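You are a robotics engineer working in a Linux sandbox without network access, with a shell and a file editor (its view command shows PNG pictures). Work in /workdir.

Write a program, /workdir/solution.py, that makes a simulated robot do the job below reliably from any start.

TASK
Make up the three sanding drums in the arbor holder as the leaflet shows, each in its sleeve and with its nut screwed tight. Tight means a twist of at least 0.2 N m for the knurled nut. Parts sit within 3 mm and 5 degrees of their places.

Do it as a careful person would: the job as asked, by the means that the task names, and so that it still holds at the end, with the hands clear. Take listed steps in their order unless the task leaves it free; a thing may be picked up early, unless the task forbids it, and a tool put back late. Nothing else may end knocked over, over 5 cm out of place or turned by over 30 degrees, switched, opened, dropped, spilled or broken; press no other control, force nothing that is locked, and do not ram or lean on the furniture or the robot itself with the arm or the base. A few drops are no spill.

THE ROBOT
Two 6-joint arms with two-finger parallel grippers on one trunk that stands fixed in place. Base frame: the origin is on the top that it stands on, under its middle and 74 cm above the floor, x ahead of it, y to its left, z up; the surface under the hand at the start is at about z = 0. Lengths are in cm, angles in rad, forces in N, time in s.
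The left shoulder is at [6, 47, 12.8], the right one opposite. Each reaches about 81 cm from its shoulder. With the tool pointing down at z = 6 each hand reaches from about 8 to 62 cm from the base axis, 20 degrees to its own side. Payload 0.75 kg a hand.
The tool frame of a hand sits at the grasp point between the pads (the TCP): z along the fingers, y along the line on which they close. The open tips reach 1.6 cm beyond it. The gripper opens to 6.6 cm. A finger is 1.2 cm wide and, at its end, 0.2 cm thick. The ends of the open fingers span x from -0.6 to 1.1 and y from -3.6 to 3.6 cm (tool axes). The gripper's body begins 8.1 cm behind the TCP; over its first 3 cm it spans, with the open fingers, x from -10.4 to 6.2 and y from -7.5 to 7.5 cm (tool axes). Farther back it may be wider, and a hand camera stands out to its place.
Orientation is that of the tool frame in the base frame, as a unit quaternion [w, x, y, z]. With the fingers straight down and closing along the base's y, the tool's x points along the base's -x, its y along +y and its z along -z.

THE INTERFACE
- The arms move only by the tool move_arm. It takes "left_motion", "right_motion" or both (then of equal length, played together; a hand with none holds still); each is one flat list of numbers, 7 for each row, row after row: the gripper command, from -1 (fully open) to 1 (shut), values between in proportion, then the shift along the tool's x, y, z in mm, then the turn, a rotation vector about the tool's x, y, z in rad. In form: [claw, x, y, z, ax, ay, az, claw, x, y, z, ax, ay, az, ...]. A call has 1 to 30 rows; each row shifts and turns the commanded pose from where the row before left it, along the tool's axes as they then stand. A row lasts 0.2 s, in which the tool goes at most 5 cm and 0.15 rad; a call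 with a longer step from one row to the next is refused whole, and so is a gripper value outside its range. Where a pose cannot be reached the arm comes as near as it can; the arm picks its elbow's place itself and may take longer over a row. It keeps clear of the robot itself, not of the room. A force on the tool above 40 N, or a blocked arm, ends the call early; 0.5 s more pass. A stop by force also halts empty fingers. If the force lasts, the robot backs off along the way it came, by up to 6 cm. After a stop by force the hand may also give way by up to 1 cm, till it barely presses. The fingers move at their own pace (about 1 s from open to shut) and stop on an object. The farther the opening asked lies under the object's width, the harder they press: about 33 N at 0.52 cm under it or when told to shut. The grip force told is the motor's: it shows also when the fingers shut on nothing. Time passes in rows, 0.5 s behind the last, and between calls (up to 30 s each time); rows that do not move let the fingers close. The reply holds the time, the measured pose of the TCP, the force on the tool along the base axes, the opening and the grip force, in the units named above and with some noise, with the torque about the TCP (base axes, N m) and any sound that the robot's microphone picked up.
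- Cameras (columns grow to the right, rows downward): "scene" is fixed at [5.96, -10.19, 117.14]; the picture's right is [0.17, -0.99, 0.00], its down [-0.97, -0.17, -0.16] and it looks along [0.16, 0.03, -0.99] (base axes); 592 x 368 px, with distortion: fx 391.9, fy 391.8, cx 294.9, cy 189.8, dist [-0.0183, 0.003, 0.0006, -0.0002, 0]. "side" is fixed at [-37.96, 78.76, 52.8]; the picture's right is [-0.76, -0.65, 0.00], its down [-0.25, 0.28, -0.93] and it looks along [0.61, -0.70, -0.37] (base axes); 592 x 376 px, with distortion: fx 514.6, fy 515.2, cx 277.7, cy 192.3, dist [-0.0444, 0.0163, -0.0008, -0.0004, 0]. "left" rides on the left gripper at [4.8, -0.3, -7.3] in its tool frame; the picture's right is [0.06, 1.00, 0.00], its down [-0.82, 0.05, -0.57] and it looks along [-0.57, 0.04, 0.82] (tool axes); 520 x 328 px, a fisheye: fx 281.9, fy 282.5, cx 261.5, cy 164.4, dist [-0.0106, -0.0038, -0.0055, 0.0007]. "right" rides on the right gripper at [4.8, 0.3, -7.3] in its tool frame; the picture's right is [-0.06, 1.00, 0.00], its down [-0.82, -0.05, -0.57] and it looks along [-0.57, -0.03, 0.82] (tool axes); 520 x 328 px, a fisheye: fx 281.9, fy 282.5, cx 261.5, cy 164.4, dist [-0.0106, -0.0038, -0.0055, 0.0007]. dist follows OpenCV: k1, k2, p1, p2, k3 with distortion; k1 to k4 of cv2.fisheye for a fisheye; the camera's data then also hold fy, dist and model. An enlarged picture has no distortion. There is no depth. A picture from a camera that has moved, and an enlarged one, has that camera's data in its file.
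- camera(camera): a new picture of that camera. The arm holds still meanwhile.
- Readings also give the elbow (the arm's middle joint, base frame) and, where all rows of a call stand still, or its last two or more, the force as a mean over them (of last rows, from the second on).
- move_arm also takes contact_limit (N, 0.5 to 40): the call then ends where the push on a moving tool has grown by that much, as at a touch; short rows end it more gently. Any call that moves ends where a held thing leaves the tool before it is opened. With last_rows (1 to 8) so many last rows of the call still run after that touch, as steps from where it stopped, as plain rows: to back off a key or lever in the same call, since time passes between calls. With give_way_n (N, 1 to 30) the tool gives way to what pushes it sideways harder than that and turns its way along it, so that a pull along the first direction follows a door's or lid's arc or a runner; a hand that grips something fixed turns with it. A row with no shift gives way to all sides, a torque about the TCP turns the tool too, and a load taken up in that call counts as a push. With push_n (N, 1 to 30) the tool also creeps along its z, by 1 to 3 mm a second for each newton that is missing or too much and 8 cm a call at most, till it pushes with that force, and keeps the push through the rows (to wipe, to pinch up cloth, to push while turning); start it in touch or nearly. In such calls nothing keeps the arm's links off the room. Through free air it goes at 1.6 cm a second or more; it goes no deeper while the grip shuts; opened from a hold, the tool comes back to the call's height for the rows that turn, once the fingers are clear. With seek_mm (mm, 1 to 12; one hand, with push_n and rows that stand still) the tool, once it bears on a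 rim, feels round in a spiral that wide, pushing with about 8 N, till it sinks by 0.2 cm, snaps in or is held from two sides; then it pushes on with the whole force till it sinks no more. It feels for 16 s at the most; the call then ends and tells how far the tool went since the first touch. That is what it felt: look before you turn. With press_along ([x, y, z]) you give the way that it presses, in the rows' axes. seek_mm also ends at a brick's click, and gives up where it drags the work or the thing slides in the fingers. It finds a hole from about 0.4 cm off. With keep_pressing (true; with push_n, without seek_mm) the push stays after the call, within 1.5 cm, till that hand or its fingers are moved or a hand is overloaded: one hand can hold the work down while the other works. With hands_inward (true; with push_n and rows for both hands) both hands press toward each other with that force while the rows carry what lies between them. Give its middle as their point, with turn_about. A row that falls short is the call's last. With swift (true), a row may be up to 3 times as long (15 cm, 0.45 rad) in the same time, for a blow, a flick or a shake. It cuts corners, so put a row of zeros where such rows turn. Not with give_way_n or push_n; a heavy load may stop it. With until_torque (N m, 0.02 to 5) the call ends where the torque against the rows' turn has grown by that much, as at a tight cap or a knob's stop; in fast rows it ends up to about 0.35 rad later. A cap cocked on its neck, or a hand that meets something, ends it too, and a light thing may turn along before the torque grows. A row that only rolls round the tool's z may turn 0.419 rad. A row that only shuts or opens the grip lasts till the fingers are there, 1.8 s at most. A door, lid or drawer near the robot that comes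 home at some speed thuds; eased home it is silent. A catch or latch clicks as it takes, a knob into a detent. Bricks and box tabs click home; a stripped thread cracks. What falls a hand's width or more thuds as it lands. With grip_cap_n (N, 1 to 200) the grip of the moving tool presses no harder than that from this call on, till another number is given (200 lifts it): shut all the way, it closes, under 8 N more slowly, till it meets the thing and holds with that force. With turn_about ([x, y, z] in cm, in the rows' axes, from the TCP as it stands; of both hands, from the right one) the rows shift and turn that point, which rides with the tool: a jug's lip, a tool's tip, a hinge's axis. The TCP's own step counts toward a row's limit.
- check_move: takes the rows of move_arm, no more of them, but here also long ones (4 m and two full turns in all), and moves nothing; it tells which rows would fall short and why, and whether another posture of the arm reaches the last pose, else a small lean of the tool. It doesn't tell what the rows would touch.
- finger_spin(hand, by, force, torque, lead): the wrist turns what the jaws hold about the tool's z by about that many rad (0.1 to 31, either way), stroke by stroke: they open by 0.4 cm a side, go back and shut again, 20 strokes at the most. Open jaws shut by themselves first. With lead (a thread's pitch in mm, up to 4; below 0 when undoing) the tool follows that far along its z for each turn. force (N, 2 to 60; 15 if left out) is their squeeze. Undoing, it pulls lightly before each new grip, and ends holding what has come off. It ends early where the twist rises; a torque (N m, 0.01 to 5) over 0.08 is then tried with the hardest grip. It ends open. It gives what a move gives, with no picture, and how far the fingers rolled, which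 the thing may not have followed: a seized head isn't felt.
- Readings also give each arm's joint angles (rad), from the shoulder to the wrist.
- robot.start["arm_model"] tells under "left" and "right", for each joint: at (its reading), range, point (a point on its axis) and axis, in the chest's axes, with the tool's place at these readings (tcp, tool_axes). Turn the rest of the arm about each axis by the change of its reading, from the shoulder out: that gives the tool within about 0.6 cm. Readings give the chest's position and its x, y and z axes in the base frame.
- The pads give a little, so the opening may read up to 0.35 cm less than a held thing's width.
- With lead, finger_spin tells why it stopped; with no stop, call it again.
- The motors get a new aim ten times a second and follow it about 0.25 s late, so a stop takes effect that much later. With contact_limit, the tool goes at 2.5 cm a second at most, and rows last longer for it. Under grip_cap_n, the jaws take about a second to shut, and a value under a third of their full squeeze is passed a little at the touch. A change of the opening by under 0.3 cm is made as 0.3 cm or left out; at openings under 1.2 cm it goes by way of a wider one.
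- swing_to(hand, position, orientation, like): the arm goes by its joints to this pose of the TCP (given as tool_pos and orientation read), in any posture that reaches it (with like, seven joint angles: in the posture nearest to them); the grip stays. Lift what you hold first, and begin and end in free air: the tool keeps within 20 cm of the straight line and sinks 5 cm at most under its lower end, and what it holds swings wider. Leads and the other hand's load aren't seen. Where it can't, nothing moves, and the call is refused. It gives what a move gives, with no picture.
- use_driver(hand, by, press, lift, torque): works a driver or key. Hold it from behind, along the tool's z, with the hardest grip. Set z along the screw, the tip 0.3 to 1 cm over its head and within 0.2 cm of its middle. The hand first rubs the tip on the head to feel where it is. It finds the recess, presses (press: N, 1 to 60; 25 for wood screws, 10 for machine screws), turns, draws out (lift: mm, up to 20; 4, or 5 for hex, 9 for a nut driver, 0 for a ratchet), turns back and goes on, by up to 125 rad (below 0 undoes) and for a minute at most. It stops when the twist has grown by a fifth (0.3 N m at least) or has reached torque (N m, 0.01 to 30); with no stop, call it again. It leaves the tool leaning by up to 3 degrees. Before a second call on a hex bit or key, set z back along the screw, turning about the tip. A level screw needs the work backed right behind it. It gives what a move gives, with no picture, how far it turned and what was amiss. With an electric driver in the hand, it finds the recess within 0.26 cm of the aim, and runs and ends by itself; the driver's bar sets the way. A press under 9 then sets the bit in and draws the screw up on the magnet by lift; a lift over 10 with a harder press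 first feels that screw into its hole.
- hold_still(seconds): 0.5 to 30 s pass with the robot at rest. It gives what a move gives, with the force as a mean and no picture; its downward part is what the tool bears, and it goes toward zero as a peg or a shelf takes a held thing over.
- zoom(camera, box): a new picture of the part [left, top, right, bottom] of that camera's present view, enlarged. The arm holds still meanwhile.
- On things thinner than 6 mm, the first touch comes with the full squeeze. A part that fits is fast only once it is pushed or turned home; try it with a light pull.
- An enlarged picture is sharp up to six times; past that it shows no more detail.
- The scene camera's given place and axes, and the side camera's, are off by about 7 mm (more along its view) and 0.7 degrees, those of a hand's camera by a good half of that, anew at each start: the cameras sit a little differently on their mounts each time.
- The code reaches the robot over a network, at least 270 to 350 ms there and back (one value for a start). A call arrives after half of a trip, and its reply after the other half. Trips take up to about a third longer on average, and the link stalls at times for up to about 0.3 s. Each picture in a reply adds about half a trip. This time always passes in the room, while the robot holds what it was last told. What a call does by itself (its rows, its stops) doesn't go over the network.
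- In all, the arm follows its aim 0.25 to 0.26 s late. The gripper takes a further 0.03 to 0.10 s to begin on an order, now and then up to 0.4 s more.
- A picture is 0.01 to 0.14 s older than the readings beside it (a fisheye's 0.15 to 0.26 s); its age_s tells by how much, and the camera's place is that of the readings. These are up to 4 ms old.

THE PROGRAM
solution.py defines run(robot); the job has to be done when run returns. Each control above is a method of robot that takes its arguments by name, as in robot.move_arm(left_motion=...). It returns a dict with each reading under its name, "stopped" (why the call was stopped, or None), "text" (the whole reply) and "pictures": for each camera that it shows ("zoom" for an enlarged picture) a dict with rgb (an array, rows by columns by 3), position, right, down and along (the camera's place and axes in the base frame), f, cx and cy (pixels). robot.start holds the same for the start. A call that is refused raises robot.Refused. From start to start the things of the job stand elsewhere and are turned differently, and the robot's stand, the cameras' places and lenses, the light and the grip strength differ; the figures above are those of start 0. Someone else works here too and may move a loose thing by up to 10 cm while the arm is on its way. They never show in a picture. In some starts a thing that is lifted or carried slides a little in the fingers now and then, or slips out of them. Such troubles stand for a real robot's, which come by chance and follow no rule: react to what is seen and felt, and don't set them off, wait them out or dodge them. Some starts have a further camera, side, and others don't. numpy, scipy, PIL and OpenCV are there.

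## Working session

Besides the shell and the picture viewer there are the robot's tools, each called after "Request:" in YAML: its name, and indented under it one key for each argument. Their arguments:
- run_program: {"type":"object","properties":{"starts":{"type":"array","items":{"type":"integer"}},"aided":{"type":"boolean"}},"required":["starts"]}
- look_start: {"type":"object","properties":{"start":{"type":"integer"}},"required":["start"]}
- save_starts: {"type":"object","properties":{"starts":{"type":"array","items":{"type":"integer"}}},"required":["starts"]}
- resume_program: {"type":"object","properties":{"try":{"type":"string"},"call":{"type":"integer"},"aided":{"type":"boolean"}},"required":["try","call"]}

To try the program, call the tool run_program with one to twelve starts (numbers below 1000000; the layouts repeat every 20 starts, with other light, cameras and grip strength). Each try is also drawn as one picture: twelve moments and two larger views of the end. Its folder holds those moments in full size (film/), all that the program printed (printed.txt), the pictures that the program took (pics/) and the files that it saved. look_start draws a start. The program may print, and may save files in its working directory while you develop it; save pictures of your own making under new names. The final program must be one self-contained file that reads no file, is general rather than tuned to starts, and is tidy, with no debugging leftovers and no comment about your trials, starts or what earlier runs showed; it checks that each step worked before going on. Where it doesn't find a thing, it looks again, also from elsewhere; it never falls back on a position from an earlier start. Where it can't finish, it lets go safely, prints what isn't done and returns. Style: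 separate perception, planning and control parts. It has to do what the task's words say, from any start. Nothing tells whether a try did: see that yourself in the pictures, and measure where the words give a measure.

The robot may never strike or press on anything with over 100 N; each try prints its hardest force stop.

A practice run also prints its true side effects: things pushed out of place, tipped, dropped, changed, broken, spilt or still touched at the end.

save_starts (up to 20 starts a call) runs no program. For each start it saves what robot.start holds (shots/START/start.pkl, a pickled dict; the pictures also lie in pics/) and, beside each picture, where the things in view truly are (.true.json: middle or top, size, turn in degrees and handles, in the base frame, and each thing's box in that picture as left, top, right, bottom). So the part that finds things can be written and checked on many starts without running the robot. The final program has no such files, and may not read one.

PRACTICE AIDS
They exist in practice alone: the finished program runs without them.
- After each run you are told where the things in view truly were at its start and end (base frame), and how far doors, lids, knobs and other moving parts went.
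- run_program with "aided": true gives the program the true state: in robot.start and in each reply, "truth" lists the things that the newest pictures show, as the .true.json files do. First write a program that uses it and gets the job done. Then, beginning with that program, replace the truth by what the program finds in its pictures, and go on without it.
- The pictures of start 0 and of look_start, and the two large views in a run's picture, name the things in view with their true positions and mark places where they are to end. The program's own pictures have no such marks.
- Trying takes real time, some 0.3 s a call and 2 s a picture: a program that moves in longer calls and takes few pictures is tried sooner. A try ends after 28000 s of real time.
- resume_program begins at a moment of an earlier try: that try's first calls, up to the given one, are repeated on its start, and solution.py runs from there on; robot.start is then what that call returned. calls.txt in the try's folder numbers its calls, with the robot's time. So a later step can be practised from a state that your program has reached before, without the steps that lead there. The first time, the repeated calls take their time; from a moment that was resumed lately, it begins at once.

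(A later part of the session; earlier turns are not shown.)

```bash
cd /workdir && cat src/b_shapes.py && cat src/f_plan.py
```

```text
# ======================================================================================
# Shapes of the things
# ======================================================================================

ANY_EDGE, WOOD_EDGE, HOLE_EDGE = range(3)


@dataclass
class Outline:
    """Sample points on the edges of a shape, with the way along and out of each edge."""
    points: np.ndarray
    along: np.ndarray
    outward: np.ndarray
    cue: np.ndarray
    group: np.ndarray

    def __getitem__(self, keep):
        return Outline(self.points[keep], self.along[keep], self.outward[keep], self.cue[keep],
                       self.group[keep])


def join(outlines):
    """One outline from several; each keeps a group number of its own."""
    return Outline(*(np.concatenate([getattr(o, name) for o in outlines])
                     for name in ('points', 'along', 'outward', 'cue')),
                   np.concatenate([np.full(len(o.cue), k) for k, o in enumerate(outlines)]))


def line_edge(start, end, outward, spacing, cue=ANY_EDGE, trim=0.0):
    start, end = np.array(start, float), np.array(end, float)
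    count = max(2, int(np.linalg.norm(end - start) / spacing))
    share = trim + (1 - 2 * trim) * (np.arange(count) + 0.5) / count
    return Outline(start + share[:, None] * (end - start), np.tile(unit(end - start), (count, 1)),
                   np.tile(np.array(outward, float), (count, 1)), np.full(count, cue),
                   np.zeros(count, int))


def ring_edge(radius, height, spacing, cue=ANY_EDGE):
    count = max(16, int(2 * math.pi * radius / spacing))
    angle = np.arange(count) * 2 * math.pi / count
    out = np.c_[np.cos(angle), np.sin(angle), np.zeros(count)]
    return Outline(out * radius + UP * height, np.cross(UP, out), out, np.full(count, cue),
                   np.zeros(count, int))


def hexagon(apothem, height, turn=0.0):
    """Corners of a hexagon; unturned, a corner lies on the x axis."""
    angle = turn + np.arange(7) * math.pi / 3
    radius = apothem / math.cos(math.pi / 6)
    return np.c_[radius * np.cos(angle), radius * np.sin(angle), np.full(7, height)]


class Block:
    """A wooden block, perhaps with hexagonal holes in its top."""

    def __init__(self, low, high, holes=(), apothem=0.0):
        self.low, self.high = np.array(low, float), np.array(high, float)
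        self.holes, self.apothem = holes, apothem
        self.spacing = 0.25

    def outline(self, eye):
        edges = []
        for axis, sides in itertools.product(range(3), itertools.product((0, 1), repeat=2)):
            start, outward, facing = self.low.copy(), np.zeros(3), []
            for other, side in zip([k for k in range(3) if k != axis], sides):
                start[other] = (self.low, self.high)[side][other]
                outward[other] = 2 * side - 1
                facing.append((eye[other] - start[other]) * outward[other] > 0)
            if facing[0] != facing[1]:
                end = start.copy()
                end[axis] = self.high[axis]
                edges.append(line_edge(start, end, outward, self.spacing, WOOD_EDGE))
        for y in self.holes:
            corners = hexagon(self.apothem, 0.0)
            for a, b in zip(corners[:-1], corners[1:]):
                centre = np.array([0, y, self.high[2]])
                edges.append(line_edge(centre + a, centre + b, a + b, 0.2, HOLE_EDGE, 0.15))
        return join(edges)

    def hides(self, eye, points, margin):
        corners = np.array(list(itertools.product(*zip(self.low, self.high))))
        return Hull(corners).hides(eye, points, -margin)

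    def distance(self, points):
        beyond = np.maximum(self.low - points, points - self.high)
        return np.linalg.norm(np.maximum(beyond, 0), axis=-1) + np.minimum(beyond.max(-1), 0)


class Turned:
    """A solid of revolution about z, with its foot at z = 0.

    profile: (height, radius) from the foot up; bore: the radius of a hole through it;
    rings: the (height, radius) of edges that show; walls: (from, to, radius) of outlines that show;
    roughness: how wavy its edges are.
    """

    def __init__(self, profile, bore=-1.0, rings=(), walls=(), spacing=0.1, roughness=0.0):
        self.heights, self.radii = np.array(profile, float).T
        self.bore, self.rings, self.walls = bore, rings, walls
        self.spacing, self.roughness = spacing, roughness
        self.height, self.radius = self.heights[-1], self.radii.max()

    def outline(self, eye):
        edges = [ring_edge(radius, height, self.spacing) for height, radius in self.rings]
        edges += self.straight_edges(eye)
        outline = join(edges)
        return outline[~self.hides(eye, outline.points)]

    def straight_edges(self, eye):
        edges, bearing, away = [], math.atan2(eye[1], eye[0]), math.hypot(eye[0], eye[1])
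        for (low, high, radius), side in itertools.product(self.walls, (-1, 1)):
            if away > radius * 1.05:
                out = rot_z(bearing + side * math.acos(radius / away))[:, 0]
                edges.append(line_edge(out * radius + UP * low, out * radius + UP * high, out,
                                       self.spacing))
        return edges

    def hides(self, eye, points, margin=-0.02):
        """Which of the points lie behind the solid, seen from the eye."""
        way = unit(eye - points)
        middle = np.maximum(np.sum((UP * self.height / 2 - points) * way, axis=1), 0)
        extent = math.hypot(self.height / 2, self.radius) + 0.3
        first = np.maximum(middle - extent, 0.05)[:, None]
        travel = first + np.linspace(0, 1, 90) ** 1.5 * ((middle + extent)[:, None] - first)
        probes = points[:, None] + travel[..., None] * way[:, None]
        z, r = probes[..., 2], np.hypot(probes[..., 0], probes[..., 1])
        return np.any((z > -margin) & (z < self.height + margin) & (r > self.bore - margin)
                      & (r < np.interp(z, self.heights, self.radii) + margin), axis=1)

    def distance(self, points):
        radial = np.hypot(points[..., 0], points[..., 1]) - self.radius
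        axial = np.maximum(-points[..., 2], points[..., 2] - self.height)
        return (np.hypot(np.maximum(radial, 0), np.maximum(axial, 0))
                + np.minimum(np.maximum(radial, axial), 0))


class Squashed:
    """A soft turned part, pressed oval along its y to this share of its width."""

    def __init__(self, shape, share):
        self.shape, self.height, self.roughness = shape, shape.height, shape.roughness
        self.scale = np.array([1.0, share, 1.0])

    def outline(self, eye):
        outline = self.shape.outline(eye / self.scale)
        outline.points *= self.scale
        outline.along *= self.scale
        return outline


class Shank:
    """The hexagonal foot of an arbor, which alone shows how the arbor is turned."""

    @staticmethod
    def outline(eye):
        corners, edges = hexagon(SHANK_APOTHEM, SHANK_BEVEL), []
        normals = unit((corners[:-1] + corners[1:]) * (1, 1, 0))
        facing = normals @ eye > SHANK_APOTHEM
        for k, corner in enumerate(corners[:-1]):
            if facing[k] or facing[k - 1]:
                edges.append(line_edge(corner, corner + UP * (SHANK - SHANK_BEVEL), corner * (1, 1, 0), 0.06))
            if facing[k]:
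                edges.append(line_edge(corner, corners[k + 1], normals[k], 0.025, trim=0.1))
        outline = join(edges)
        return outline[~ARBOR.hides(eye, outline.points, 0.03)]


class Hull:
    """The convex hull of some points."""

    def __init__(self, points):
        faces = ConvexHull(points).equations
        self.normals, self.offsets = faces[:, :3], faces[:, 3]

    def hides(self, eye, points, margin):
        start = points @ self.normals.T + self.offsets - margin
        change = (eye - points) @ self.normals.T
        crossing = -start / np.where(np.abs(change) < 1e-9, 1e-9, change)
        entry = np.where(change < 0, crossing, 0).max(axis=1)
        return np.maximum(entry, 0) < np.where(change >= 0, crossing, 1).min(axis=1)


KINDS = ('arbor', 'drum', 'sleeve', 'nut')
SIZES = ('small', 'medium', 'large')
HOLDER_TOP = 3.16
HOLES = dict(zip(SIZES, (9.5, 0.0, -9.5)))
HOLDER = Block((-5.1, -14, 0.06), (3.9, 14, HOLDER_TOP), tuple(HOLES.values()), 0.522)
RACK = Block((-1.8, -8, 0), (1.8, 8, 2.8))
RACK_SLOTS = [Pose((0, y, 0.4)) for y in (5.5, 0.0, -5.5)]
LEAFLET = Block((0, -21, 0), (8, 21, 29.8))
LEAFLET_LEAN = 0.47

SHANK, SHANK_APOTHEM, SHANK_BEVEL = 2.4, 0.5, 0.2
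COLLAR_TOP, ARBOR_HEIGHT, SHAFT_RADIUS = 2.7, 9.2, 0.4
DRUM_HEIGHT, FLANGE, SLEEVE_HEIGHT, NUT_HEIGHT = 5.3, 0.2, 5.0, 1.4
DRUM_RADII = dict(zip(SIZES, (1.25, 1.9, 2.5)))


def drum_shape(radius):
    flange, shoulder, top, bore = radius + 0.245, DRUM_HEIGHT - 0.3, radius - 0.2, 0.44
    return Turned([(0, flange), (FLANGE, flange), (FLANGE, radius), (shoulder, radius), (DRUM_HEIGHT, top)], bore,
                  [(FLANGE, flange), (FLANGE, radius), (shoulder, radius), (DRUM_HEIGHT, top), (DRUM_HEIGHT, bore)],
                  [(FLANGE, shoulder, radius)], 0.1)


def sleeve_shape(radius):
    inner, outer = radius + 0.04, radius + 0.247
    return Turned([(0, outer), (SLEEVE_HEIGHT, outer)], inner,
                  [(0, outer), (SLEEVE_HEIGHT, outer), (SLEEVE_HEIGHT, inner)],
                  [(0, SLEEVE_HEIGHT, outer)], 0.12)


ARBOR = Turned([(0, 0.4), (SHANK_BEVEL, 0.48), (SHANK, 0.48), (SHANK, 1.1), (2.66, 1.1), (2.66, SHAFT_RADIUS),
                (8.92, SHAFT_RADIUS), (9.04, 0.31), (ARBOR_HEIGHT, 0.3)], -1.0,
               [(2.67, 1.095), (COLLAR_TOP, SHAFT_RADIUS), (7.757, SHAFT_RADIUS), (ARBOR_HEIGHT, 0.3)],
               [(COLLAR_TOP, 8.9, SHAFT_RADIUS)], 0.05)
DRUMS = {size: drum_shape(radius) for size, radius in DRUM_RADII.items()}
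SLEEVES = {size: sleeve_shape(radius) for size, radius in DRUM_RADII.items()}
NUT = Turned([(0, 0.95), (0.4, 0.95), (0.4, 1.3), (1.33, 1.3), (NUT_HEIGHT, 1.23)], 0.435,
             [(0, 0.95), (0.4, 1.31), (NUT_HEIGHT, 1.23), (NUT_HEIGHT, 0.435)], [(0.4, 1.3, 1.31)], 0.07, 0.08)

THREAD_LEAD = 0.125

MAST = (Turned([(0, 5.2), (5, 5.2)]), Turned([(0, 3.2), (70, 3.2)]))
ARM_BASE = Turned([(0, 10), (9, 10)])

# The gripper in its tool frame.  A finger, by sections: z, x from, x to, inner face, outer face.
FULL_GAP = 6.6
FINGER = np.array([(1.6, -0.2, 0.8, 0, 0.2), (0, -0.5, 1.1, 0.08, 0.9), (-1.5, -0.8, 1.5, 0.16, 1.6),
                   (-4, -1.6, 2.3, 0.35, 2.8), (-6.4, -2.6, 2.6, 0.8, 2.8), (-8.1, -2.6, 2.6, 0.8, 2.8)])
GRIPPER_BLOCKS = [((-2.6, -7.5, -11.5), (2.6, 7.5, -8.1)), ((-10.4, -2.8, -15.5), (-2.6, 2.8, -9)),
                  ((2.6, -1.6, -10.5), (6.2, 1.6, -7)), ((-3.5, -3.5, -23), (3.5, 3.5, -11.5))]


def finger_points(gap, side, sections=FINGER):
    return np.array([(x, side * (gap / 2 + y), z) for z, x0, x1, y0, y1 in sections
                     for x in (x0, x1) for y in (y0, y1)])


def block_points(low, high, spacing=1.8):
    """Points all over the faces of a box."""
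    ticks = [np.linspace(a, b, int((b - a) / spacing) + 2) for a, b in zip(low, high)]
    points = np.stack(np.meshgrid(*ticks), axis=-1).reshape(-1, 3)
    return points[np.any(np.isclose(points, low) | np.isclose(points, high), axis=1)]


@dataclass(eq=False)
class Part:
    """A part of the sets; the pose is that of the middle of its foot, or None while it is missing."""
    kind: str
    size: str
    shape: Turned
    pose: Pose = None
    fitted: bool = False
    tight: bool = False
    last_place: tuple = (0.0, 0.0, 0.0)
    mishaps: list = field(default_factory=list)

    def __str__(self):
        return f'{self.size} {self.kind}'.strip()

    def lose(self, place):
        self.pose, self.last_place, self.fitted = None, place, False
        if self.kind in ('arbor', 'nut'):
            self.size = ''


class Bench:
    """What is known to stand on the table."""

    def __init__(self):
        self.furniture, self.mast = {}, Pose()
        self.parts = [part for size in SIZES for part in (
            Part('arbor', '', ARBOR), Part('drum', size, DRUMS[size]),
            Part('sleeve', size, SLEEVES[size]), Part('nut', '', NUT))]

    @property
    def holder(self):
        return self.furniture[HOLDER]

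    def missing(self):
        return [part for part in self.parts if part.pose is None]

    def solids(self, without=()):
        return ([(shape, self.mast) for shape in MAST] + list(self.furniture.items())
                + [(part.shape, part.pose) for part in self.parts if part.pose and part not in without])

    def clearance(self, points, without=()):
        """How far points are from all that stands on the table."""
        return np.min([shape.distance(pose.inner(points)) for shape, pose in self.solids(without)], axis=0)

    def loose(self, kind, size):
        return [part for part in self.parts
                if part.kind == kind and part.size in ('', size) and part.pose and not part.fitted]

    def stack(self, size):
        return {part.kind: part for part in self.parts if part.fitted and part.size == size}

    def lacking(self, kind):
        """The sizes whose sets still lack this kind of part."""
        return [size for size in SIZES if kind not in self.stack(size)]

    def seat(self, kind, size):
        """Where a part of the set of this size belongs."""
        if kind == 'arbor':
            return self.holder @ Pose((0, HOLES[size], HOLDER_TOP - SHANK))
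        height = {'drum': 0.0, 'sleeve': FLANGE, 'nut': DRUM_HEIGHT}[kind]
        return self.stack(size)['arbor'].pose @ Pose(UP * (COLLAR_TOP + height))
# ======================================================================================
# Planning: grasps and ways
# ======================================================================================

@dataclass(frozen=True)
class Handling:
    """How a kind of part is taken and put."""
    height: float       # of the grasp point over the part's foot
    pad: tuple          # the grasp point in the tool frame
    width: float        # room left beside the part by each open finger
    force: float        # of the grip, N
    pitches: tuple      # of the tool, the best first
    lead_in: float      # how far the part goes in or on, from where it first meets what takes it
    rest: float = 0.0   # how far over its seat it comes to rest when it is put on


HANDLING = {
    'arbor': Handling(5.9, (0.28, 0, 0.5), 1.0, 40, (0.35, 0.5, 0.2, 0.65), SHANK),
    'drum': Handling(3.4, (0.28, 0, 0.5), 0.9, 10, (0.2, 0.35, 0.05, 0.5, 0.65, -0.15),
                     ARBOR_HEIGHT - COLLAR_TOP),
    'sleeve': Handling(3.2, (0.28, 0, 0.5), 0.9, 6, (0.2, 0.35, 0.05, 0.5, 0.65, -0.15),
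                       DRUM_HEIGHT - FLANGE),
    'nut': Handling(0.3, (0.25, 0, 1.6), 0.8, 20, (0.0, 0.2, 0.4, 0.6, -0.2), 0.48, 0.72),
}
YAW_OFFSETS = np.radians([0, 20, -20, 40, -40, 60, -60, 85, -85, 110, -110, 140, -140])
GRIPPER_BODY = np.concatenate([block_points(*block) for block in GRIPPER_BLOCKS])
FINE_FINGER = np.array([[np.interp(-z, -FINGER[:, 0], column) for column in FINGER.T]
                        for z in np.linspace(FINGER[0, 0], FINGER[-1, 0], 12)])


def grasp_width(part):
    return 2 * float(np.interp(0.6 * part.shape.height, part.shape.heights, part.shape.radii))


def opening_for(part):
    return min(FULL_GAP, grasp_width(part) + 2 * HANDLING[part.kind].width)


def grasp_pose(kind, foot, yaw, pitch):
    """The tool's pose that holds an upright part whose foot is at this point."""
    handling, axes = HANDLING[kind], hand_down(yaw, pitch)
    lean = 0.55 * abs(math.sin(pitch)) if kind == 'nut' else 0.0
    return Pose(foot + UP * (handling.height + lean) - axes @ handling.pad, axes)


def surface_points(shape):
    angle = np.arange(8) * math.pi / 4
    return np.array([(r * math.cos(a), r * math.sin(a), z) for a in angle
                     for z, r in zip(shape.heights, shape.radii)])


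class Planner:
    """Finds poses and ways for one arm that keep clear of what is on the bench."""

    def __init__(self, calibration, bench):
        self.calibration, self.linkage, self.bench = calibration, calibration.linkage, bench
        self.base = flat_pose(*self.linkage.shoulder[:2])

    def bearing(self, point):
        return math.atan2(point[1] - self.base.p[1], point[0] - self.base.p[0])

    def joints(self, tool):
        """The joints for a tool pose, or None if it needs an awkward posture."""
        q = self.calibration.joints(tool)
        if q is None:
            return None
        low, high = self.linkage.limits.T
        handy = 0.45 < q[2] < 2.75 and abs(q[3]) < 1.3 and q[4] > 0.4 and q[1] > -0.95
        return q if handy and np.all((q > low + 0.1) & (q < high - 0.1)) else None

    def room(self, tool, gap, without=(), load=None):
        """The least distance of the hand and its load from anything, less a safety margin."""
        fingers = np.concatenate([finger_points(gap, side, FINE_FINGER) for side in (-1, 1)])
        local = np.concatenate([fingers, GRIPPER_BODY] + ([] if load is None else [load]))
        margins = np.interp(-local[:, 2], (0, 8), (0.3, 1.2))
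        points = tool.outer(local)
        least = 5 * np.min(points[:, 2] - margins + 0.22)
        for shape, pose in self.bench.solids(without) + [(ARM_BASE, self.base)]:
            if shape.distance(pose.inner(tool.p)) < 30:
                least = min(least, np.min(shape.distance(pose.inner(points)) - margins))
        return least

    def cost(self, tool, rise, gap, without):
        """How awkward it is to come straight down to a pose from this far above; None if it can't be."""
        postures = [self.joints(tool.raised(height)) for height in (0, rise)]
        if any(q is None for q in postures):
            return None
        room = min(self.room(tool.raised(height), gap, without) for height in np.linspace(0, rise, 3))
        if room < 0:
            return None
        stretch = max(0.0, 0.9 - postures[1][2]) + max(0.0, postures[0][2] - 2.4)
        return 1.5 * max(0.0, 1.0 - room) + 1.5 * stretch + 0.5 * abs(postures[0][3])

    def approaches(self, part, foot, pitch, rise, without, leeway=0.0):
        """The (cost, yaw) at which the part can be held at a place, the best first.

        With a leeway, the hand must be free to turn so far to either side.
        """
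        found = []
        for offset in YAW_OFFSETS:
            if found and 0.3 * abs(offset) > min(found)[0] + 0.3:
                break
            yaw = self.bearing(foot) + offset
            costs = [self.cost(grasp_pose(part.kind, foot, yaw + turn, pitch), rise, opening_for(part), without)
                     for turn in {-leeway, 0.0, leeway}]
            if None not in costs:
                found.append((np.mean(costs) + 0.3 * abs(offset), yaw))
        return sorted(found)

    def pickups(self, part, pitch, foot=None):
        rise = part.shape.height - HANDLING[part.kind].height + 3.0
        return self.approaches(part, part.pose.p if foot is None else foot, pitch, rise, [part])

    def placings(self, part, size, pitch):
        if part.kind == 'nut' and pitch:
            return []
        handling = HANDLING[part.kind]
        return self.approaches(part, self.bench.seat(part.kind, size).p, pitch,
                               handling.rest + handling.lead_in + 1.2, [part, *self.bench.stack(size).values()],
                               0.55 if part.kind == 'arbor' else 0.0)

    def lifted(self, q, height):
        """The joints with the tool at least so high, drawn in as far as that needs."""
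        tool = self.calibration.tool(q)
        inward = -rot_z(self.bearing(tool.p))[:, 0]
        for back in range(0, 16, 2):
            raised = self.joints(tool.raised(max(0.0, height - tool.p[2])).shifted(inward * back))
            if raised is not None:
                return raised
        return q

    def folded(self, bearing):
        """The joints with the hand drawn in, fingers down, at a bearing from the shoulder."""
        place = self.linkage.shoulder + rot_z(bearing) @ (27, 0, 12)
        return self.linkage.joints(Pose(place, hand_down(bearing)))

    def way(self, start, goal, gap, without=(), load=None):
        """Joint waypoints from start to goal: the lowest way that keeps a good distance."""
        def room(q):
            return self.room(self.calibration.tool(q), gap, without, load)

        def shortfall(waypoints):
            worst = 0.0
            for a, b in zip([start, *waypoints], waypoints):
                for q in np.linspace(a, b, int(np.abs((b - a) * (50, 50, 45, 22, 22, 10)).max() / 1.5) + 2):
                    place = self.calibration.tool(q).p
                    wanted = min(2.0, *(r - 0.3 + 0.2 * np.linalg.norm(place - p) for p, r in ends))
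                    worst = max(worst, wanted - room(q))
            return worst

        ends = [(self.calibration.tool(q).p, room(q)) for q in (start, goal)]
        ways = [[self.lifted(start, z), self.lifted(goal, z), goal] for z in (10, 13, 16, 19, 22)]
        ways.append([self.lifted(start, 20), self.folded(start[0]), self.folded(goal[0]),
                     self.lifted(goal, 20), goal])
        shortfalls = []
        for waypoints in ways:
            shortfalls.append(shortfall(waypoints))
            if shortfalls[-1] <= 0:
                break
        if min(shortfalls) > 1.5:
            raise Trouble('no clear way')
        return ways[int(np.argmin(shortfalls))]

    def viewpoint(self, target, yaw, pitch, distance):
        """The tool's pose that has the target in the clear part of its camera's view."""
        axes = hand_down(yaw, pitch)
        return Pose(target - axes @ (self.calibration.mount.p + distance * np.array([-0.34, 0, 0.94])), axes)

    def lookout(self, target):
        """A posture that shows a place on the table from well above, or None."""
        for distance, pitch, offset in itertools.product((26, 22), (0.0, -0.3, 0.3, 0.6), (0, 0.7, -0.7, 1.4, -1.4)):
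            tool = self.viewpoint(target, self.bearing(target) + offset, pitch, distance)
            q = self.joints(tool)
            if q is not None and self.room(tool, FULL_GAP) > 2.5:
                return q
        return None

    def calibration_views(self):
        """Postures that show the holder from many sides, the plainest first."""
        views = []
        for offset, pitch, y, distance in itertools.product((0, 0.6, -0.6, 1.3, -1.3), (0.2, -0.15, 0.55),
                                                            (0, 6, -6), (26, 21)):
            target = self.bench.holder.outer((0, y, HOLDER_TOP))
            tool = self.viewpoint(target, self.bearing(target) + offset, pitch, distance)
            q = self.joints(tool)
            if q is not None and self.room(tool, FULL_GAP) > 3.0:
                views.append(q)
        return views


@dataclass
class Errand:
    """One carry of a part by one arm: to its seat, or to a spot on the table."""
    cost: float
    side: str
    part: Part
    size: str
    pitch: float
    yaw: float
    spot: np.ndarray = None


def grip_cost(part, side, pitch):
    """The dislike of a way to hold the part, the greater the more often it went wrong."""
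    return 0.25 * HANDLING[part.kind].pitches.index(pitch) + 0.6 * part.mishaps.count((side, pitch))


def direct_errands(planners, part, size, foot=None):
    errands = []
    for (side, planner), pitch in itertools.product(planners.items(), HANDLING[part.kind].pitches):
        placings = planner.placings(part, size, pitch)
        pickups = placings and planner.pickups(part, pitch, foot)
        if pickups:
            cost = placings[0][0] + pickups[0][0] + grip_cost(part, side, pitch)
            errands.append(Errand(cost, side, part, size, pitch, placings[0][1]))
    return errands


def free_spots(bench, part):
    """Places between the arms where a part can stand well apart from all else, the roomiest first."""
    spots = np.array([(x, y, 0.0) for x in range(10, 50, 3) for y in range(-24, 25, 3)])
    room = bench.clearance(spots + UP, [part])
    merit = np.minimum(room, 8) - 0.15 * np.abs(spots[:, 1]) - 0.1 * spots[:, 0]
    return [spots[k] for k in np.argsort(-merit) if room[k] > part.shape.radius + 2.5]


def relay_errands(planners, bench, part, size):
    """Carries to a spot from which the part can be taken to its seat."""
    pickups = {(side, pitch): planners[side].pickups(part, pitch)
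               for side in planners for pitch in HANDLING[part.kind].pitches}
    errands = []
    for spot in free_spots(bench, part):
        for (side, pitch), ways in pickups.items():
            put = ways and planners[side].pickups(part, pitch, spot)
            onward = put and direct_errands(planners, part, size, spot)
            if onward:
                cost = ways[0][0] + put[0][0] + grip_cost(part, side, pitch) + min(e.cost for e in onward)
                errands.append(Errand(cost + 2.5, side, part, size, pitch, put[0][1], spot))
                break
        if len(errands) >= 4:
            break
    return errands


def choose_errand(planners, bench, kind):
    """The next carry of this kind of part: the easiest one for the set that is hardest to serve."""
    options = []
    for size in bench.lacking(kind):
        errands = [e for part in bench.loose(kind, size) for e in direct_errands(planners, part, size)]
        if kind != 'arbor' and min((e.cost for e in errands), default=9) > 3.0:
            errands += [e for part in bench.loose(kind, size) for e in relay_errands(planners, bench, part, size)]
        if errands:
            options.append(min(errands, key=lambda errand: errand.cost))
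    if not options:
        raise Trouble(f'no {kind} within reach')
    return max(options, key=lambda errand: (errand.spot is None, errand.cost))


def search_targets(bench):
    """Places all over the table to look at, those nearest to where a part was lost first."""
    places = np.array([(x, y, 1.0) for x in range(2, 60, 11) for y in range(-48, 49, 12)])
    places = places[bench.furniture[LEAFLET].inner(places)[:, 0] < 5]
    lost = np.array([part.last_place for part in bench.missing()])
    order = np.argsort(np.linalg.norm(places[:, None, :2] - lost[:, :2], axis=-1).min(axis=1))
    return [place * (1, 1, 0) + UP for place in lost if np.any(place)] + list(places[order])
```

```bash
cd /workdir && cat src/c_vision.py src/e_survey.py
```

```text
# ======================================================================================
# Perception: pictures and the fitting of shapes to them
# ======================================================================================

class Picture:
    """A picture with its lens; 'given' is the camera's pose as told, 'pose' the best known one."""

    def __init__(self, shot):
        self.colours = cv2.GaussianBlur(np.asarray(shot['rgb'], np.float32), (0, 0), 0.7)
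        axes = np.array([shot['right'], shot['down'], shot['along']], float).T
        self.given = self.pose = Pose(shot['position'], Rotation.from_matrix(axes).as_matrix())
        self.focal = np.array([shot['f'], shot.get('fy', shot['f'])], float)
        self.centre = np.array([shot['cx'], shot['cy']], float)
        self.size = np.array(self.colours.shape[1::-1])
        self.fisheye = shot.get('model') == 'fisheye'
        self.dist = shot.get('dist')
        self.screens, self.grains = [], {}
        colours = self.colours[::4, ::4].reshape(-1, 3)
        self.table = np.median(colours[warmth(colours) < np.percentile(warmth(colours), 6) + 0.06], axis=0)

    def tint(self, colours):
        """How much warmer colours are than the table, which is the bluest thing in view."""
        return warmth(colours) - warmth(self.table)

    def project(self, points):
        local = self.pose.inner(points)
        x, y, z = local[..., 0], local[..., 1], local[..., 2]
        if self.fisheye:
            radius = np.hypot(x, y) + 1e-9
            angle = np.minimum(np.arctan2(radius, z), 1.5)
            gain = angle * np.polyval([*self.dist[::-1], 1], angle ** 2) / radius
            x, y = x * gain, y * gain
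        else:
            x, y = x / np.maximum(z, 1e-3), y / np.maximum(z, 1e-3)
            if self.dist is not None:
                k1, k2, p1, p2, k3 = self.dist
                r2 = np.minimum(x * x + y * y, 2.0)
                gain = 1 + r2 * (k1 + r2 * (k2 + r2 * k3))
                x, y = (x * gain + 2 * p1 * x * y + p2 * (r2 + 2 * x * x),
                        y * gain + 2 * p2 * x * y + p1 * (r2 + 2 * y * y))
        return np.stack([x, y], axis=-1) * self.focal + self.centre

    def scale_at(self, point):
        """Pixels per cm at a point."""
        return self.focal[0] / np.linalg.norm(point - self.pose.p, axis=-1)

    def holds(self, pixels, margin=0):
        return np.all((pixels >= margin) & (pixels <= self.size - 1 - margin), axis=-1)

    def sees(self, points):
        """Which points are in the picture and not behind a known thing."""
        seen = self.holds(self.project(points), 3)
        for shape, pose in self.screens:
            seen &= ~shape.hides(pose.inner(self.pose.p), pose.inner(points), 0.12)
        return seen

    def grain(self, sigma, faint):
        """The directions of the picture's edges, blurred by sigma pixels."""
        if (sigma, faint) not in self.grains:
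            self.grains[sigma, faint] = cv2.GaussianBlur(edge_directions(self.colours, faint), (0, 0), sigma)
        return self.grains[sigma, faint]

    def box_round(self, points, margin):
        """The part of the picture that holds the points, for an enlargement."""
        pixels = self.project(points)
        low = np.clip(pixels.min(0) - margin, 0, self.size - 21)
        high = np.clip(pixels.max(0) + margin, low + 20, self.size)
        return [float(v) for v in (*low, *high)]


def sample(image, pixels):
    """The image's values at a two-dimensional array of pixel places."""
    chunks = [cv2.remap(image, np.ascontiguousarray(pixels[k:k + 30000], np.float32), None,
                        cv2.INTER_LINEAR, borderMode=cv2.BORDER_REPLICATE)
              for k in range(0, len(pixels), 30000)]
    return np.concatenate(chunks)


def edge_directions(colours, faint):
    """At each pixel a vector at twice the angle of the edge's normal, about 1 long unless it is faint."""
    shades = np.log(colours + 25)
    dx, dy = (cv2.Sobel(shades, cv2.CV_32F, *order) for order in ((1, 0), (0, 1)))
    tensor = np.dstack([(dx * dx - dy * dy).sum(-1), (2 * dx * dy).sum(-1)])
    return tensor / (np.linalg.norm(tensor, axis=-1, keepdims=True) + faint)


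def warmth(colours):
    """How much redder than blue colours are."""
    return (colours[..., 0] - colours[..., 2]) / (colours[..., 0] + colours[..., 2] + 10)


def edge_normals(picture, pose, outline):
    """Where the outline's points show, and the outward normals of its edges there."""
    pixels = picture.project(pose.outer(outline.points))
    along = picture.project(pose.outer(outline.points + outline.along * 0.01)) - pixels
    normals = unit(np.c_[-along[:, 1], along[:, 0]])
    out = picture.project(pose.outer(outline.points + outline.outward * 0.01)) - pixels
    return pixels, normals * np.where(np.sum(normals * out, axis=1) < 0, -1, 1)[:, None]


def match_edges(picture, pose, outline, reach):
    """Finds, within reach (pixels) of each outline point, the edge that answers to its cue."""
    pixels, normals = edge_normals(picture, pose, outline)
    offsets = span(reach + 4, 0.5)
    places = pixels[:, None] + offsets[:, None] * normals[:, None]
    along = np.c_[-normals[:, 1], normals[:, 0]][:, None]
    profile = sum(sample(picture.colours, places + k * along) for k in (-1, 0, 1)) / 3
    inside, outside = profile[:, :-12], profile[:, 12:]
    step = profile[:, 8:-4] - profile[:, 4:-8]
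    offsets, places = offsets[6:-6], places[:, 6:-6]
    cue = outline.cue[:, None]
    brighter = step.mean(-1)
    strength = np.select([cue == ANY_EDGE, cue == WOOD_EDGE],
                         [np.linalg.norm(step, axis=-1) / math.sqrt(3), -brighter], brighter)
    fitting = np.select(
        [cue == WOOD_EDGE, cue == HOLE_EDGE],
        [(picture.tint(inside) > 0.17) & (picture.tint(outside) < 0.1) & (warmth(inside) > warmth(outside) + 0.13),
         inside.mean(-1) < 0.6 * outside.mean(-1)], True)
    before, here, after = strength[:, :-2], strength[:, 1:-1], strength[:, 2:]
    level = (inside.mean(-1) + outside.mean(-1))[:, 1:-1] / 2
    peak = ((here >= before) & (here > after) & (here > 2.0 + 0.025 * level) & fitting[:, 1:-1]
            & picture.holds(places[:, 1:-1], 3))
    merit = np.where(peak, np.sqrt(np.abs(here)) / (1 + (offsets[1:-1] / reach) ** 2), 0)
    rows, best = np.arange(len(pixels)), merit.argmax(axis=1)
    a, b, c = before[rows, best], here[rows, best], after[rows, best]
    offset = offsets[1:-1][best] + 0.25 * np.clip((a - c) / (a - 2 * b + c - 1e-6), -1, 1)
    return pixels + normals * offset[:, None], normals, peak[rows, best]


@dataclass
class Fit:
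    """A fitted pose, what the pictures alone tell about it, and how well they bear it out."""
    pose: Pose
    information: np.ndarray
    gradient: np.ndarray
    expected: int
    found: int

    @property
    def support(self):
        return self.found / max(self.expected, 1)


def visible_outline(picture, shape, pose):
    outline = shape.outline(pose.inner(picture.pose.p))
    return outline[picture.sees(pose.outer(outline.points))]


def fit_shape(pictures, shape, start, spread, reaches, prior=None):
    """Fits a shape's pose to the edges in the pictures.

    spread: how far the pose may be from the prior (six sigmas along the shape's axes, or a
    covariance); reaches: how far (cm) edges are looked for, round by round.
    """
    spread = np.asarray(spread, float)
    stiffness = np.linalg.inv(spread if spread.ndim == 2 else np.diag(spread ** 2))
    prior, pose = prior or start, start
    fit = Fit(pose, np.zeros((6, 6)), np.zeros(6), 0, 0)
    for reach in reaches:
        matches, expected = [], 0
        for picture in pictures:
            outline = visible_outline(picture, shape, pose)
            if len(outline.cue):
                scale = np.median(picture.scale_at(pose.outer(outline.points)))
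                width = max(2.0, reach * scale)
                edges, normals, found = match_edges(picture, pose, outline, width)
                matches.append((picture, outline.points[found], edges[found], normals[found], width))
                expected += len(found)
        if sum(len(m[1]) for m in matches) < 8:
            return Fit(pose, np.zeros((6, 6)), np.zeros(6), expected, 0)
        widths = np.concatenate([np.full(len(m[1]), m[4]) for m in matches])

        def misses(at):
            return np.concatenate([np.sum((pic.project(at.outer(points)) - edges) * normals, axis=1)
                                   for pic, points, edges, normals, _ in matches])

        for _ in range(4):
            miss = misses(pose)
            slope = np.stack([misses(pose.nudged(k * 1e-4)) - miss for k in np.eye(6)], 1) * 1e4
            weight = 1 / (1 + (miss / (0.25 * widths)) ** 2) / (0.35 * widths) ** 2
            information, gradient = slope.T @ (slope * weight[:, None]), slope.T @ (miss * weight)
            step = np.linalg.solve(information + stiffness, stiffness @ pose.step_to(prior) - gradient)
            pose = pose.nudged(step)
        close = np.abs(miss + slope @ step) < np.maximum(1.0, 0.4 * widths)
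        fit = Fit(pose, information, gradient + information @ step, expected, int(close.sum()))
    return fit


def edge_scores(picture, shape, pose, steps, blur, faint=0.15):
    """How well the shape's edges lie on the picture's, for each nudge of the pose."""
    outline = visible_outline(picture, shape, pose)
    if len(outline.cue) < 10:
        return np.zeros(len(steps))
    outline = outline[::max(1, len(outline.cue) // 150)]
    _, normals = edge_normals(picture, pose, outline)
    sigma = max(0.6, blur * np.median(picture.scale_at(pose.outer(outline.points))))
    tensor = picture.grain(round(sigma, 1), faint)
    doubled = np.c_[normals[:, 0] ** 2 - normals[:, 1] ** 2, 2 * normals[:, 0] * normals[:, 1]]
    pixels = picture.project(pose.outer(nudge_points(outline.points, steps)))
    return np.mean(np.sum(sample(tensor, pixels) * doubled, axis=-1) * picture.holds(pixels), axis=1)


def nudge_points(points, steps):
    """The points as they lie after each of the nudges."""
    turns = Rotation.from_rotvec(steps[:, 3:]).as_matrix()
    return np.einsum('kij,nj->kni', turns, points) + steps[:, None, :3]


def nudge_grid(x=(0,), y=(0,), z=(0,), about_x=(0,), about_y=(0,), about_z=(0,)):
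    return np.stack(np.meshgrid(x, y, z, about_x, about_y, about_z), axis=-1).reshape(-1, 6).astype(float)


def best_fit(picture, shape, guess, steps, blur, spread, tries=3):
    """Searches the nudges of a guess for the shape, and fits it at the most promising ones."""
    scores, fits = edge_scores(picture, shape, guess, steps, blur), []
    ends = nudge_points(np.array([UP * 0, UP * shape.height]), steps)
    for _ in range(tries):
        best = int(scores.argmax())
        fits.append(fit_shape([picture], shape, guess.nudged(steps[best]), spread,
                              np.maximum((2 * blur, blur, 0.05, 0.03), shape.roughness), prior=guess))
        scores[np.linalg.norm(ends - ends[best], axis=-1).max(axis=1) < 2.5 * blur] = -1
    return max(fits, key=lambda fit: fit.found)


def locate_standing(picture, shape, guess, reach, height_doubt=0.15, lean_doubt=0.004):
    """Fits a part that stands upright within reach of a guess."""
    step = max(0.06, reach / 20)
    steps = nudge_grid(x=span(reach, step), y=span(reach, step))
    return best_fit(picture, shape, guess, steps, step,
                    (reach, reach, height_doubt, lean_doubt, lean_doubt, 1e-4))


def locate_held(picture, shape, guess, pivot, width):
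    """Fits a part between the fingers, which close along its y at the pivot's height.

    width: 1 for a search round the guess, more for a part that may have slid far.
    """
    step = 0.1 * math.sqrt(width)
    steps = nudge_grid(x=span(0.4 * width, step), z=span(0.8 * width, step), about_y=span(0.21 * width, 0.3 * step))
    steps[:, 0] -= pivot * np.sin(steps[:, 4])
    steps[:, 2] += pivot * (1 - np.cos(steps[:, 4]))
    swing = np.eye(6)
    swing[0, 4], swing[1, 3] = -pivot, pivot
    doubt = (0.2 * width, 0.04, 0.2 * width, 0.008, 0.08 * width, 1e-4)
    return best_fit(picture, shape, guess, steps, 0.8 * step, swing @ np.diag(np.square(doubt)) @ swing.T)


SHANK_TURNS = np.radians(np.arange(-30, 30, 1.5))


def shank_scores(picture, pose):
    """How well a held arbor's hexagon shows at each of the turns."""
    scores = []
    for turn in SHANK_TURNS:
        steps = nudge_grid(y=span(0.02, 0.01), z=span(0.12, 0.02)) @ np.kron(np.eye(2), rot_z(turn))
        scores.append(edge_scores(picture, Shank, pose.nudged((0, 0, 0, 0, 0, turn)), steps, 0.0, 0.02).max())
    return np.array(scores)
# ======================================================================================
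# Perception: what stands on the table
# ======================================================================================

WORK_LOW, WORK_HIGH = np.array([-10.0, -58.0]), np.array([70.0, 58.0])


def ground_grid(low, high, step, height):
    """Points of a level plane; rows run along x and columns along y."""
    xs, ys = (np.arange(a, b, step) for a, b in zip(low, high))
    return np.stack(np.meshgrid(xs, ys, [height], indexing='ij'), axis=-1)[:, :, 0]


def seen_ground(picture, height):
    """Points of the work area that lie in a picture."""
    points = ground_grid(WORK_LOW, WORK_HIGH, 1.0, height).reshape(-1, 3)
    return points[picture.holds(picture.project(points))]


def tile_boxes(picture, width=50.0, overlap=9.0):
    """Overlapping parts of a picture, each about so many cm wide, that cover the work area."""
    pixels = picture.project(seen_ground(picture, 2.0))
    scale = picture.focal[0] / picture.pose.p[2]
    size, lap = width * scale * picture.size / picture.size[0], overlap * scale
    corners = itertools.product(*(np.linspace(a, b - side, math.ceil((b - a - lap) / (side - lap)))
                                  for a, b, side in zip(pixels.min(0), pixels.max(0), size)))
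    return [[float(v) for v in (*corner, *(corner + size))] for corner in corners
            if np.any(np.all(np.abs(pixels - corner - size / 2) < size / 2 - lap, axis=1))]


def find_patch(picture, mask, height, half, sides):
    """The score and pose of the level rectangle that the mask fills best, but not beyond these sides."""
    step, gap, band = 0.25, 2, 6
    rows, columns = (int(round(h / step)) for h in half)
    boxes = {'inside': (-rows, rows, -columns, columns),
             'near': (-rows - gap - band, -rows - gap, -columns, columns),
             'far': (rows + gap, rows + gap + band, -columns, columns),
             'right': (-rows, rows, -columns - gap - band, -columns - gap),
             'left': (-rows, rows, columns + gap, columns + gap + band)}
    edge_x, edge_y = rows + gap + band, columns + gap + band
    grid, best = ground_grid(WORK_LOW + (15, 0), WORK_HIGH, step, height), (-1.0, None)
    for yaw in span(0.45, 0.025):
        points = flat_pose(0, 0, 0, yaw).outer(grid)
        pixels = picture.project(points)
        sums = cv2.integral(sample(mask.astype(np.float32), pixels) * picture.holds(pixels))

        def corner(x, y):
            return sums[edge_x + x:sums.shape[0] - edge_x + x, edge_y + y:sums.shape[1] - edge_y + y]

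        means = {name: (corner(x1, y1) - corner(x0, y1) - corner(x1, y0) + corner(x0, y0)) / (x1 - x0) / (y1 - y0)
                 for name, (x0, x1, y0, y1) in boxes.items()}
        beyond = np.array([means[side] for side in sides])
        scores = means['inside'] - (beyond.max(0) + beyond.mean(0)) / 2
        x, y = np.unravel_index(scores.argmax(), scores.shape)
        if scores[x, y] > best[0]:
            best = scores[x, y], flat_pose(*points[x + edge_x, y + edge_y, :2] - step / 2, 0.0, yaw)
    return best


def find_furniture(picture):
    """Rough poses of the holder, the rack and the leaflet; None for what does not show."""
    tint, light = picture.tint(picture.colours), picture.colours.sum(-1) / picture.table.sum()
    wood, paper = (tint > 0.2) & (light > 0.9), (tint > 0.06) & (light > 1.25)
    width = int(2.6 * picture.focal[0] / picture.pose.p[2]) | 1
    closed = cv2.morphologyEx(np.uint8(wood), cv2.MORPH_CLOSE, np.ones((width, width)))
    poses = []
    for block, mask in ((HOLDER, wood), (RACK, closed)):
        score, pose = find_patch(picture, mask, block.high[2] - 0.5, (block.high - block.low)[:2] / 2,
                                 ('near', 'far', 'left', 'right'))
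        trace('patch', score, pose)
        poses.append(pose @ Pose(-(block.high + block.low) * (0.5, 0.5, 0)) if score > 0.45 else None)
    score, pose = find_patch(picture, paper, 0.0, (1.0, LEAFLET.high[1]), ('near', 'left', 'right'))
    trace('patch', score, pose)
    return poses + [pose @ Pose((-1.3, 0, 0), rot_y(LEAFLET_LEAN)) if score > 0.45 else None]


def locate_block(picture, block, guess, height_doubt):
    """Fits a block that stands on the table."""
    return fit_shape([picture], block, guess, (1, 1, height_doubt, 1e-4, 1e-4, 0.05), (1.2, 0.7, 0.4, 0.2, 0.12))


def ring_kernels(radius, step):
    """Filters that answer to a circle's edge in a field of doubled edge directions."""
    x, y = np.meshgrid(*[span(radius + 2 * step, step)] * 2)
    weight = np.exp(-0.5 * ((np.hypot(x, y) - radius) / (0.6 * step)) ** 2)
    angle = 2 * np.arctan2(y, x)
    return [(weight * part(angle) / weight.sum()).astype(np.float32) for part in (np.cos, np.sin)]


def ring_peaks(picture, shapes, step=0.1):
    """(shape, foot) wherever the rings on top of one of the shapes seem to show."""
    peaks = []
    for height in {shape.height for shape in shapes}:
        ground = seen_ground(picture, height)[:, :2]
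        if len(ground) < 20:
            continue
        grid = ground_grid(ground.min(0) - 1, ground.max(0) + 1, step, height)
        pixels = picture.project(grid)
        grain = edge_directions(sample(picture.colours, pixels), 0.15) * picture.holds(pixels)[..., None]
        for shape in shapes:
            if shape.height == height:
                radii = [radius for z, radius in shape.rings if z > height - 0.35]
                scores = sum(cv2.filter2D(np.float32(grain[..., k]), -1, kernel) for radius in radii
                             for k, kernel in enumerate(ring_kernels(radius, step))) / len(radii)
                tops = np.argwhere((scores > 0.25) & (scores >= cv2.dilate(scores, np.ones((15, 15)))))
                tops = sorted(map(tuple, tops), key=lambda top: -scores[top])[:6]
                peaks += [(shape, grid[top] - UP * height) for top in tops]
    return peaks


def colours_agree(picture, part):
    """Whether a standing part has the colours of its kind on top, and the table round it."""
    def circle(radius, height=part.shape.height):
        pixels = picture.project(part.pose.outer(ring_edge(radius, height, 0.2).points))
        return sample(picture.colours, pixels[:, None])[:, 0]

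    def shade(radius):
        return np.median(circle(radius).sum(-1)) / picture.table.sum()

    def tint(radius):
        return np.median(picture.tint(circle(radius)))

    if np.mean(picture.tint(circle(part.shape.radius + 0.8, 0.0)) < 0.07) < 0.25:
        return False
    rim = max(tint(radius) for radius in part.shape.radius - np.arange(0.1, 0.45, 0.1))
    if part.kind == 'drum':
        return rim < 0.25 and tint(0.8) > 0.05 and shade(0.2) < 0.7 * shade(0.8) and shade(0.8) < 1.0
    if part.kind == 'nut':
        return tint(0.8) > 0.4 and shade(0.8) > 0.55 and shade(0.2) < 0.85 * shade(0.8)
    return rim > 0.25 and shade(part.shape.bore - 0.3) < shade(part.shape.bore + 0.1)


def find_standing(pictures, bench):
    """Looks for the missing parts where nothing else is known to be, and notes those that it finds."""
    sightings, kinds = [], {part.shape: part for part in bench.missing() if part.kind != 'arbor'}
    for picture in pictures:
        for shape, foot in ring_peaks(picture, list(kinds)):
            if bench.clearance(foot + UP * 0.7) > shape.radius - 0.6 and colours_agree(
                    picture, replace(kinds[shape], pose=Pose(foot))):
                fit = fit_shape([picture], shape, Pose(foot), (0.3, 0.3, 0.1, 1e-3, 1e-3, 1e-4),
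                                (0.25, 0.15, 0.1 + shape.roughness))
                whole = len(shape.outline(fit.pose.inner(picture.pose.p)).cue)
                sightings.append((fit.found / max(fit.expected, 0.85 * whole), shape, fit.pose))
    for support, shape, pose in sorted(sightings, key=lambda sighting: -sighting[0]):
        takers = [part for part in bench.missing() if part.shape is shape]
        if support > 0.6 and takers and bench.clearance(pose.p + UP * 0.7) > shape.radius - 0.6:
            takers[0].pose = pose
            trace('found', takers[0], pose.p, support)
```

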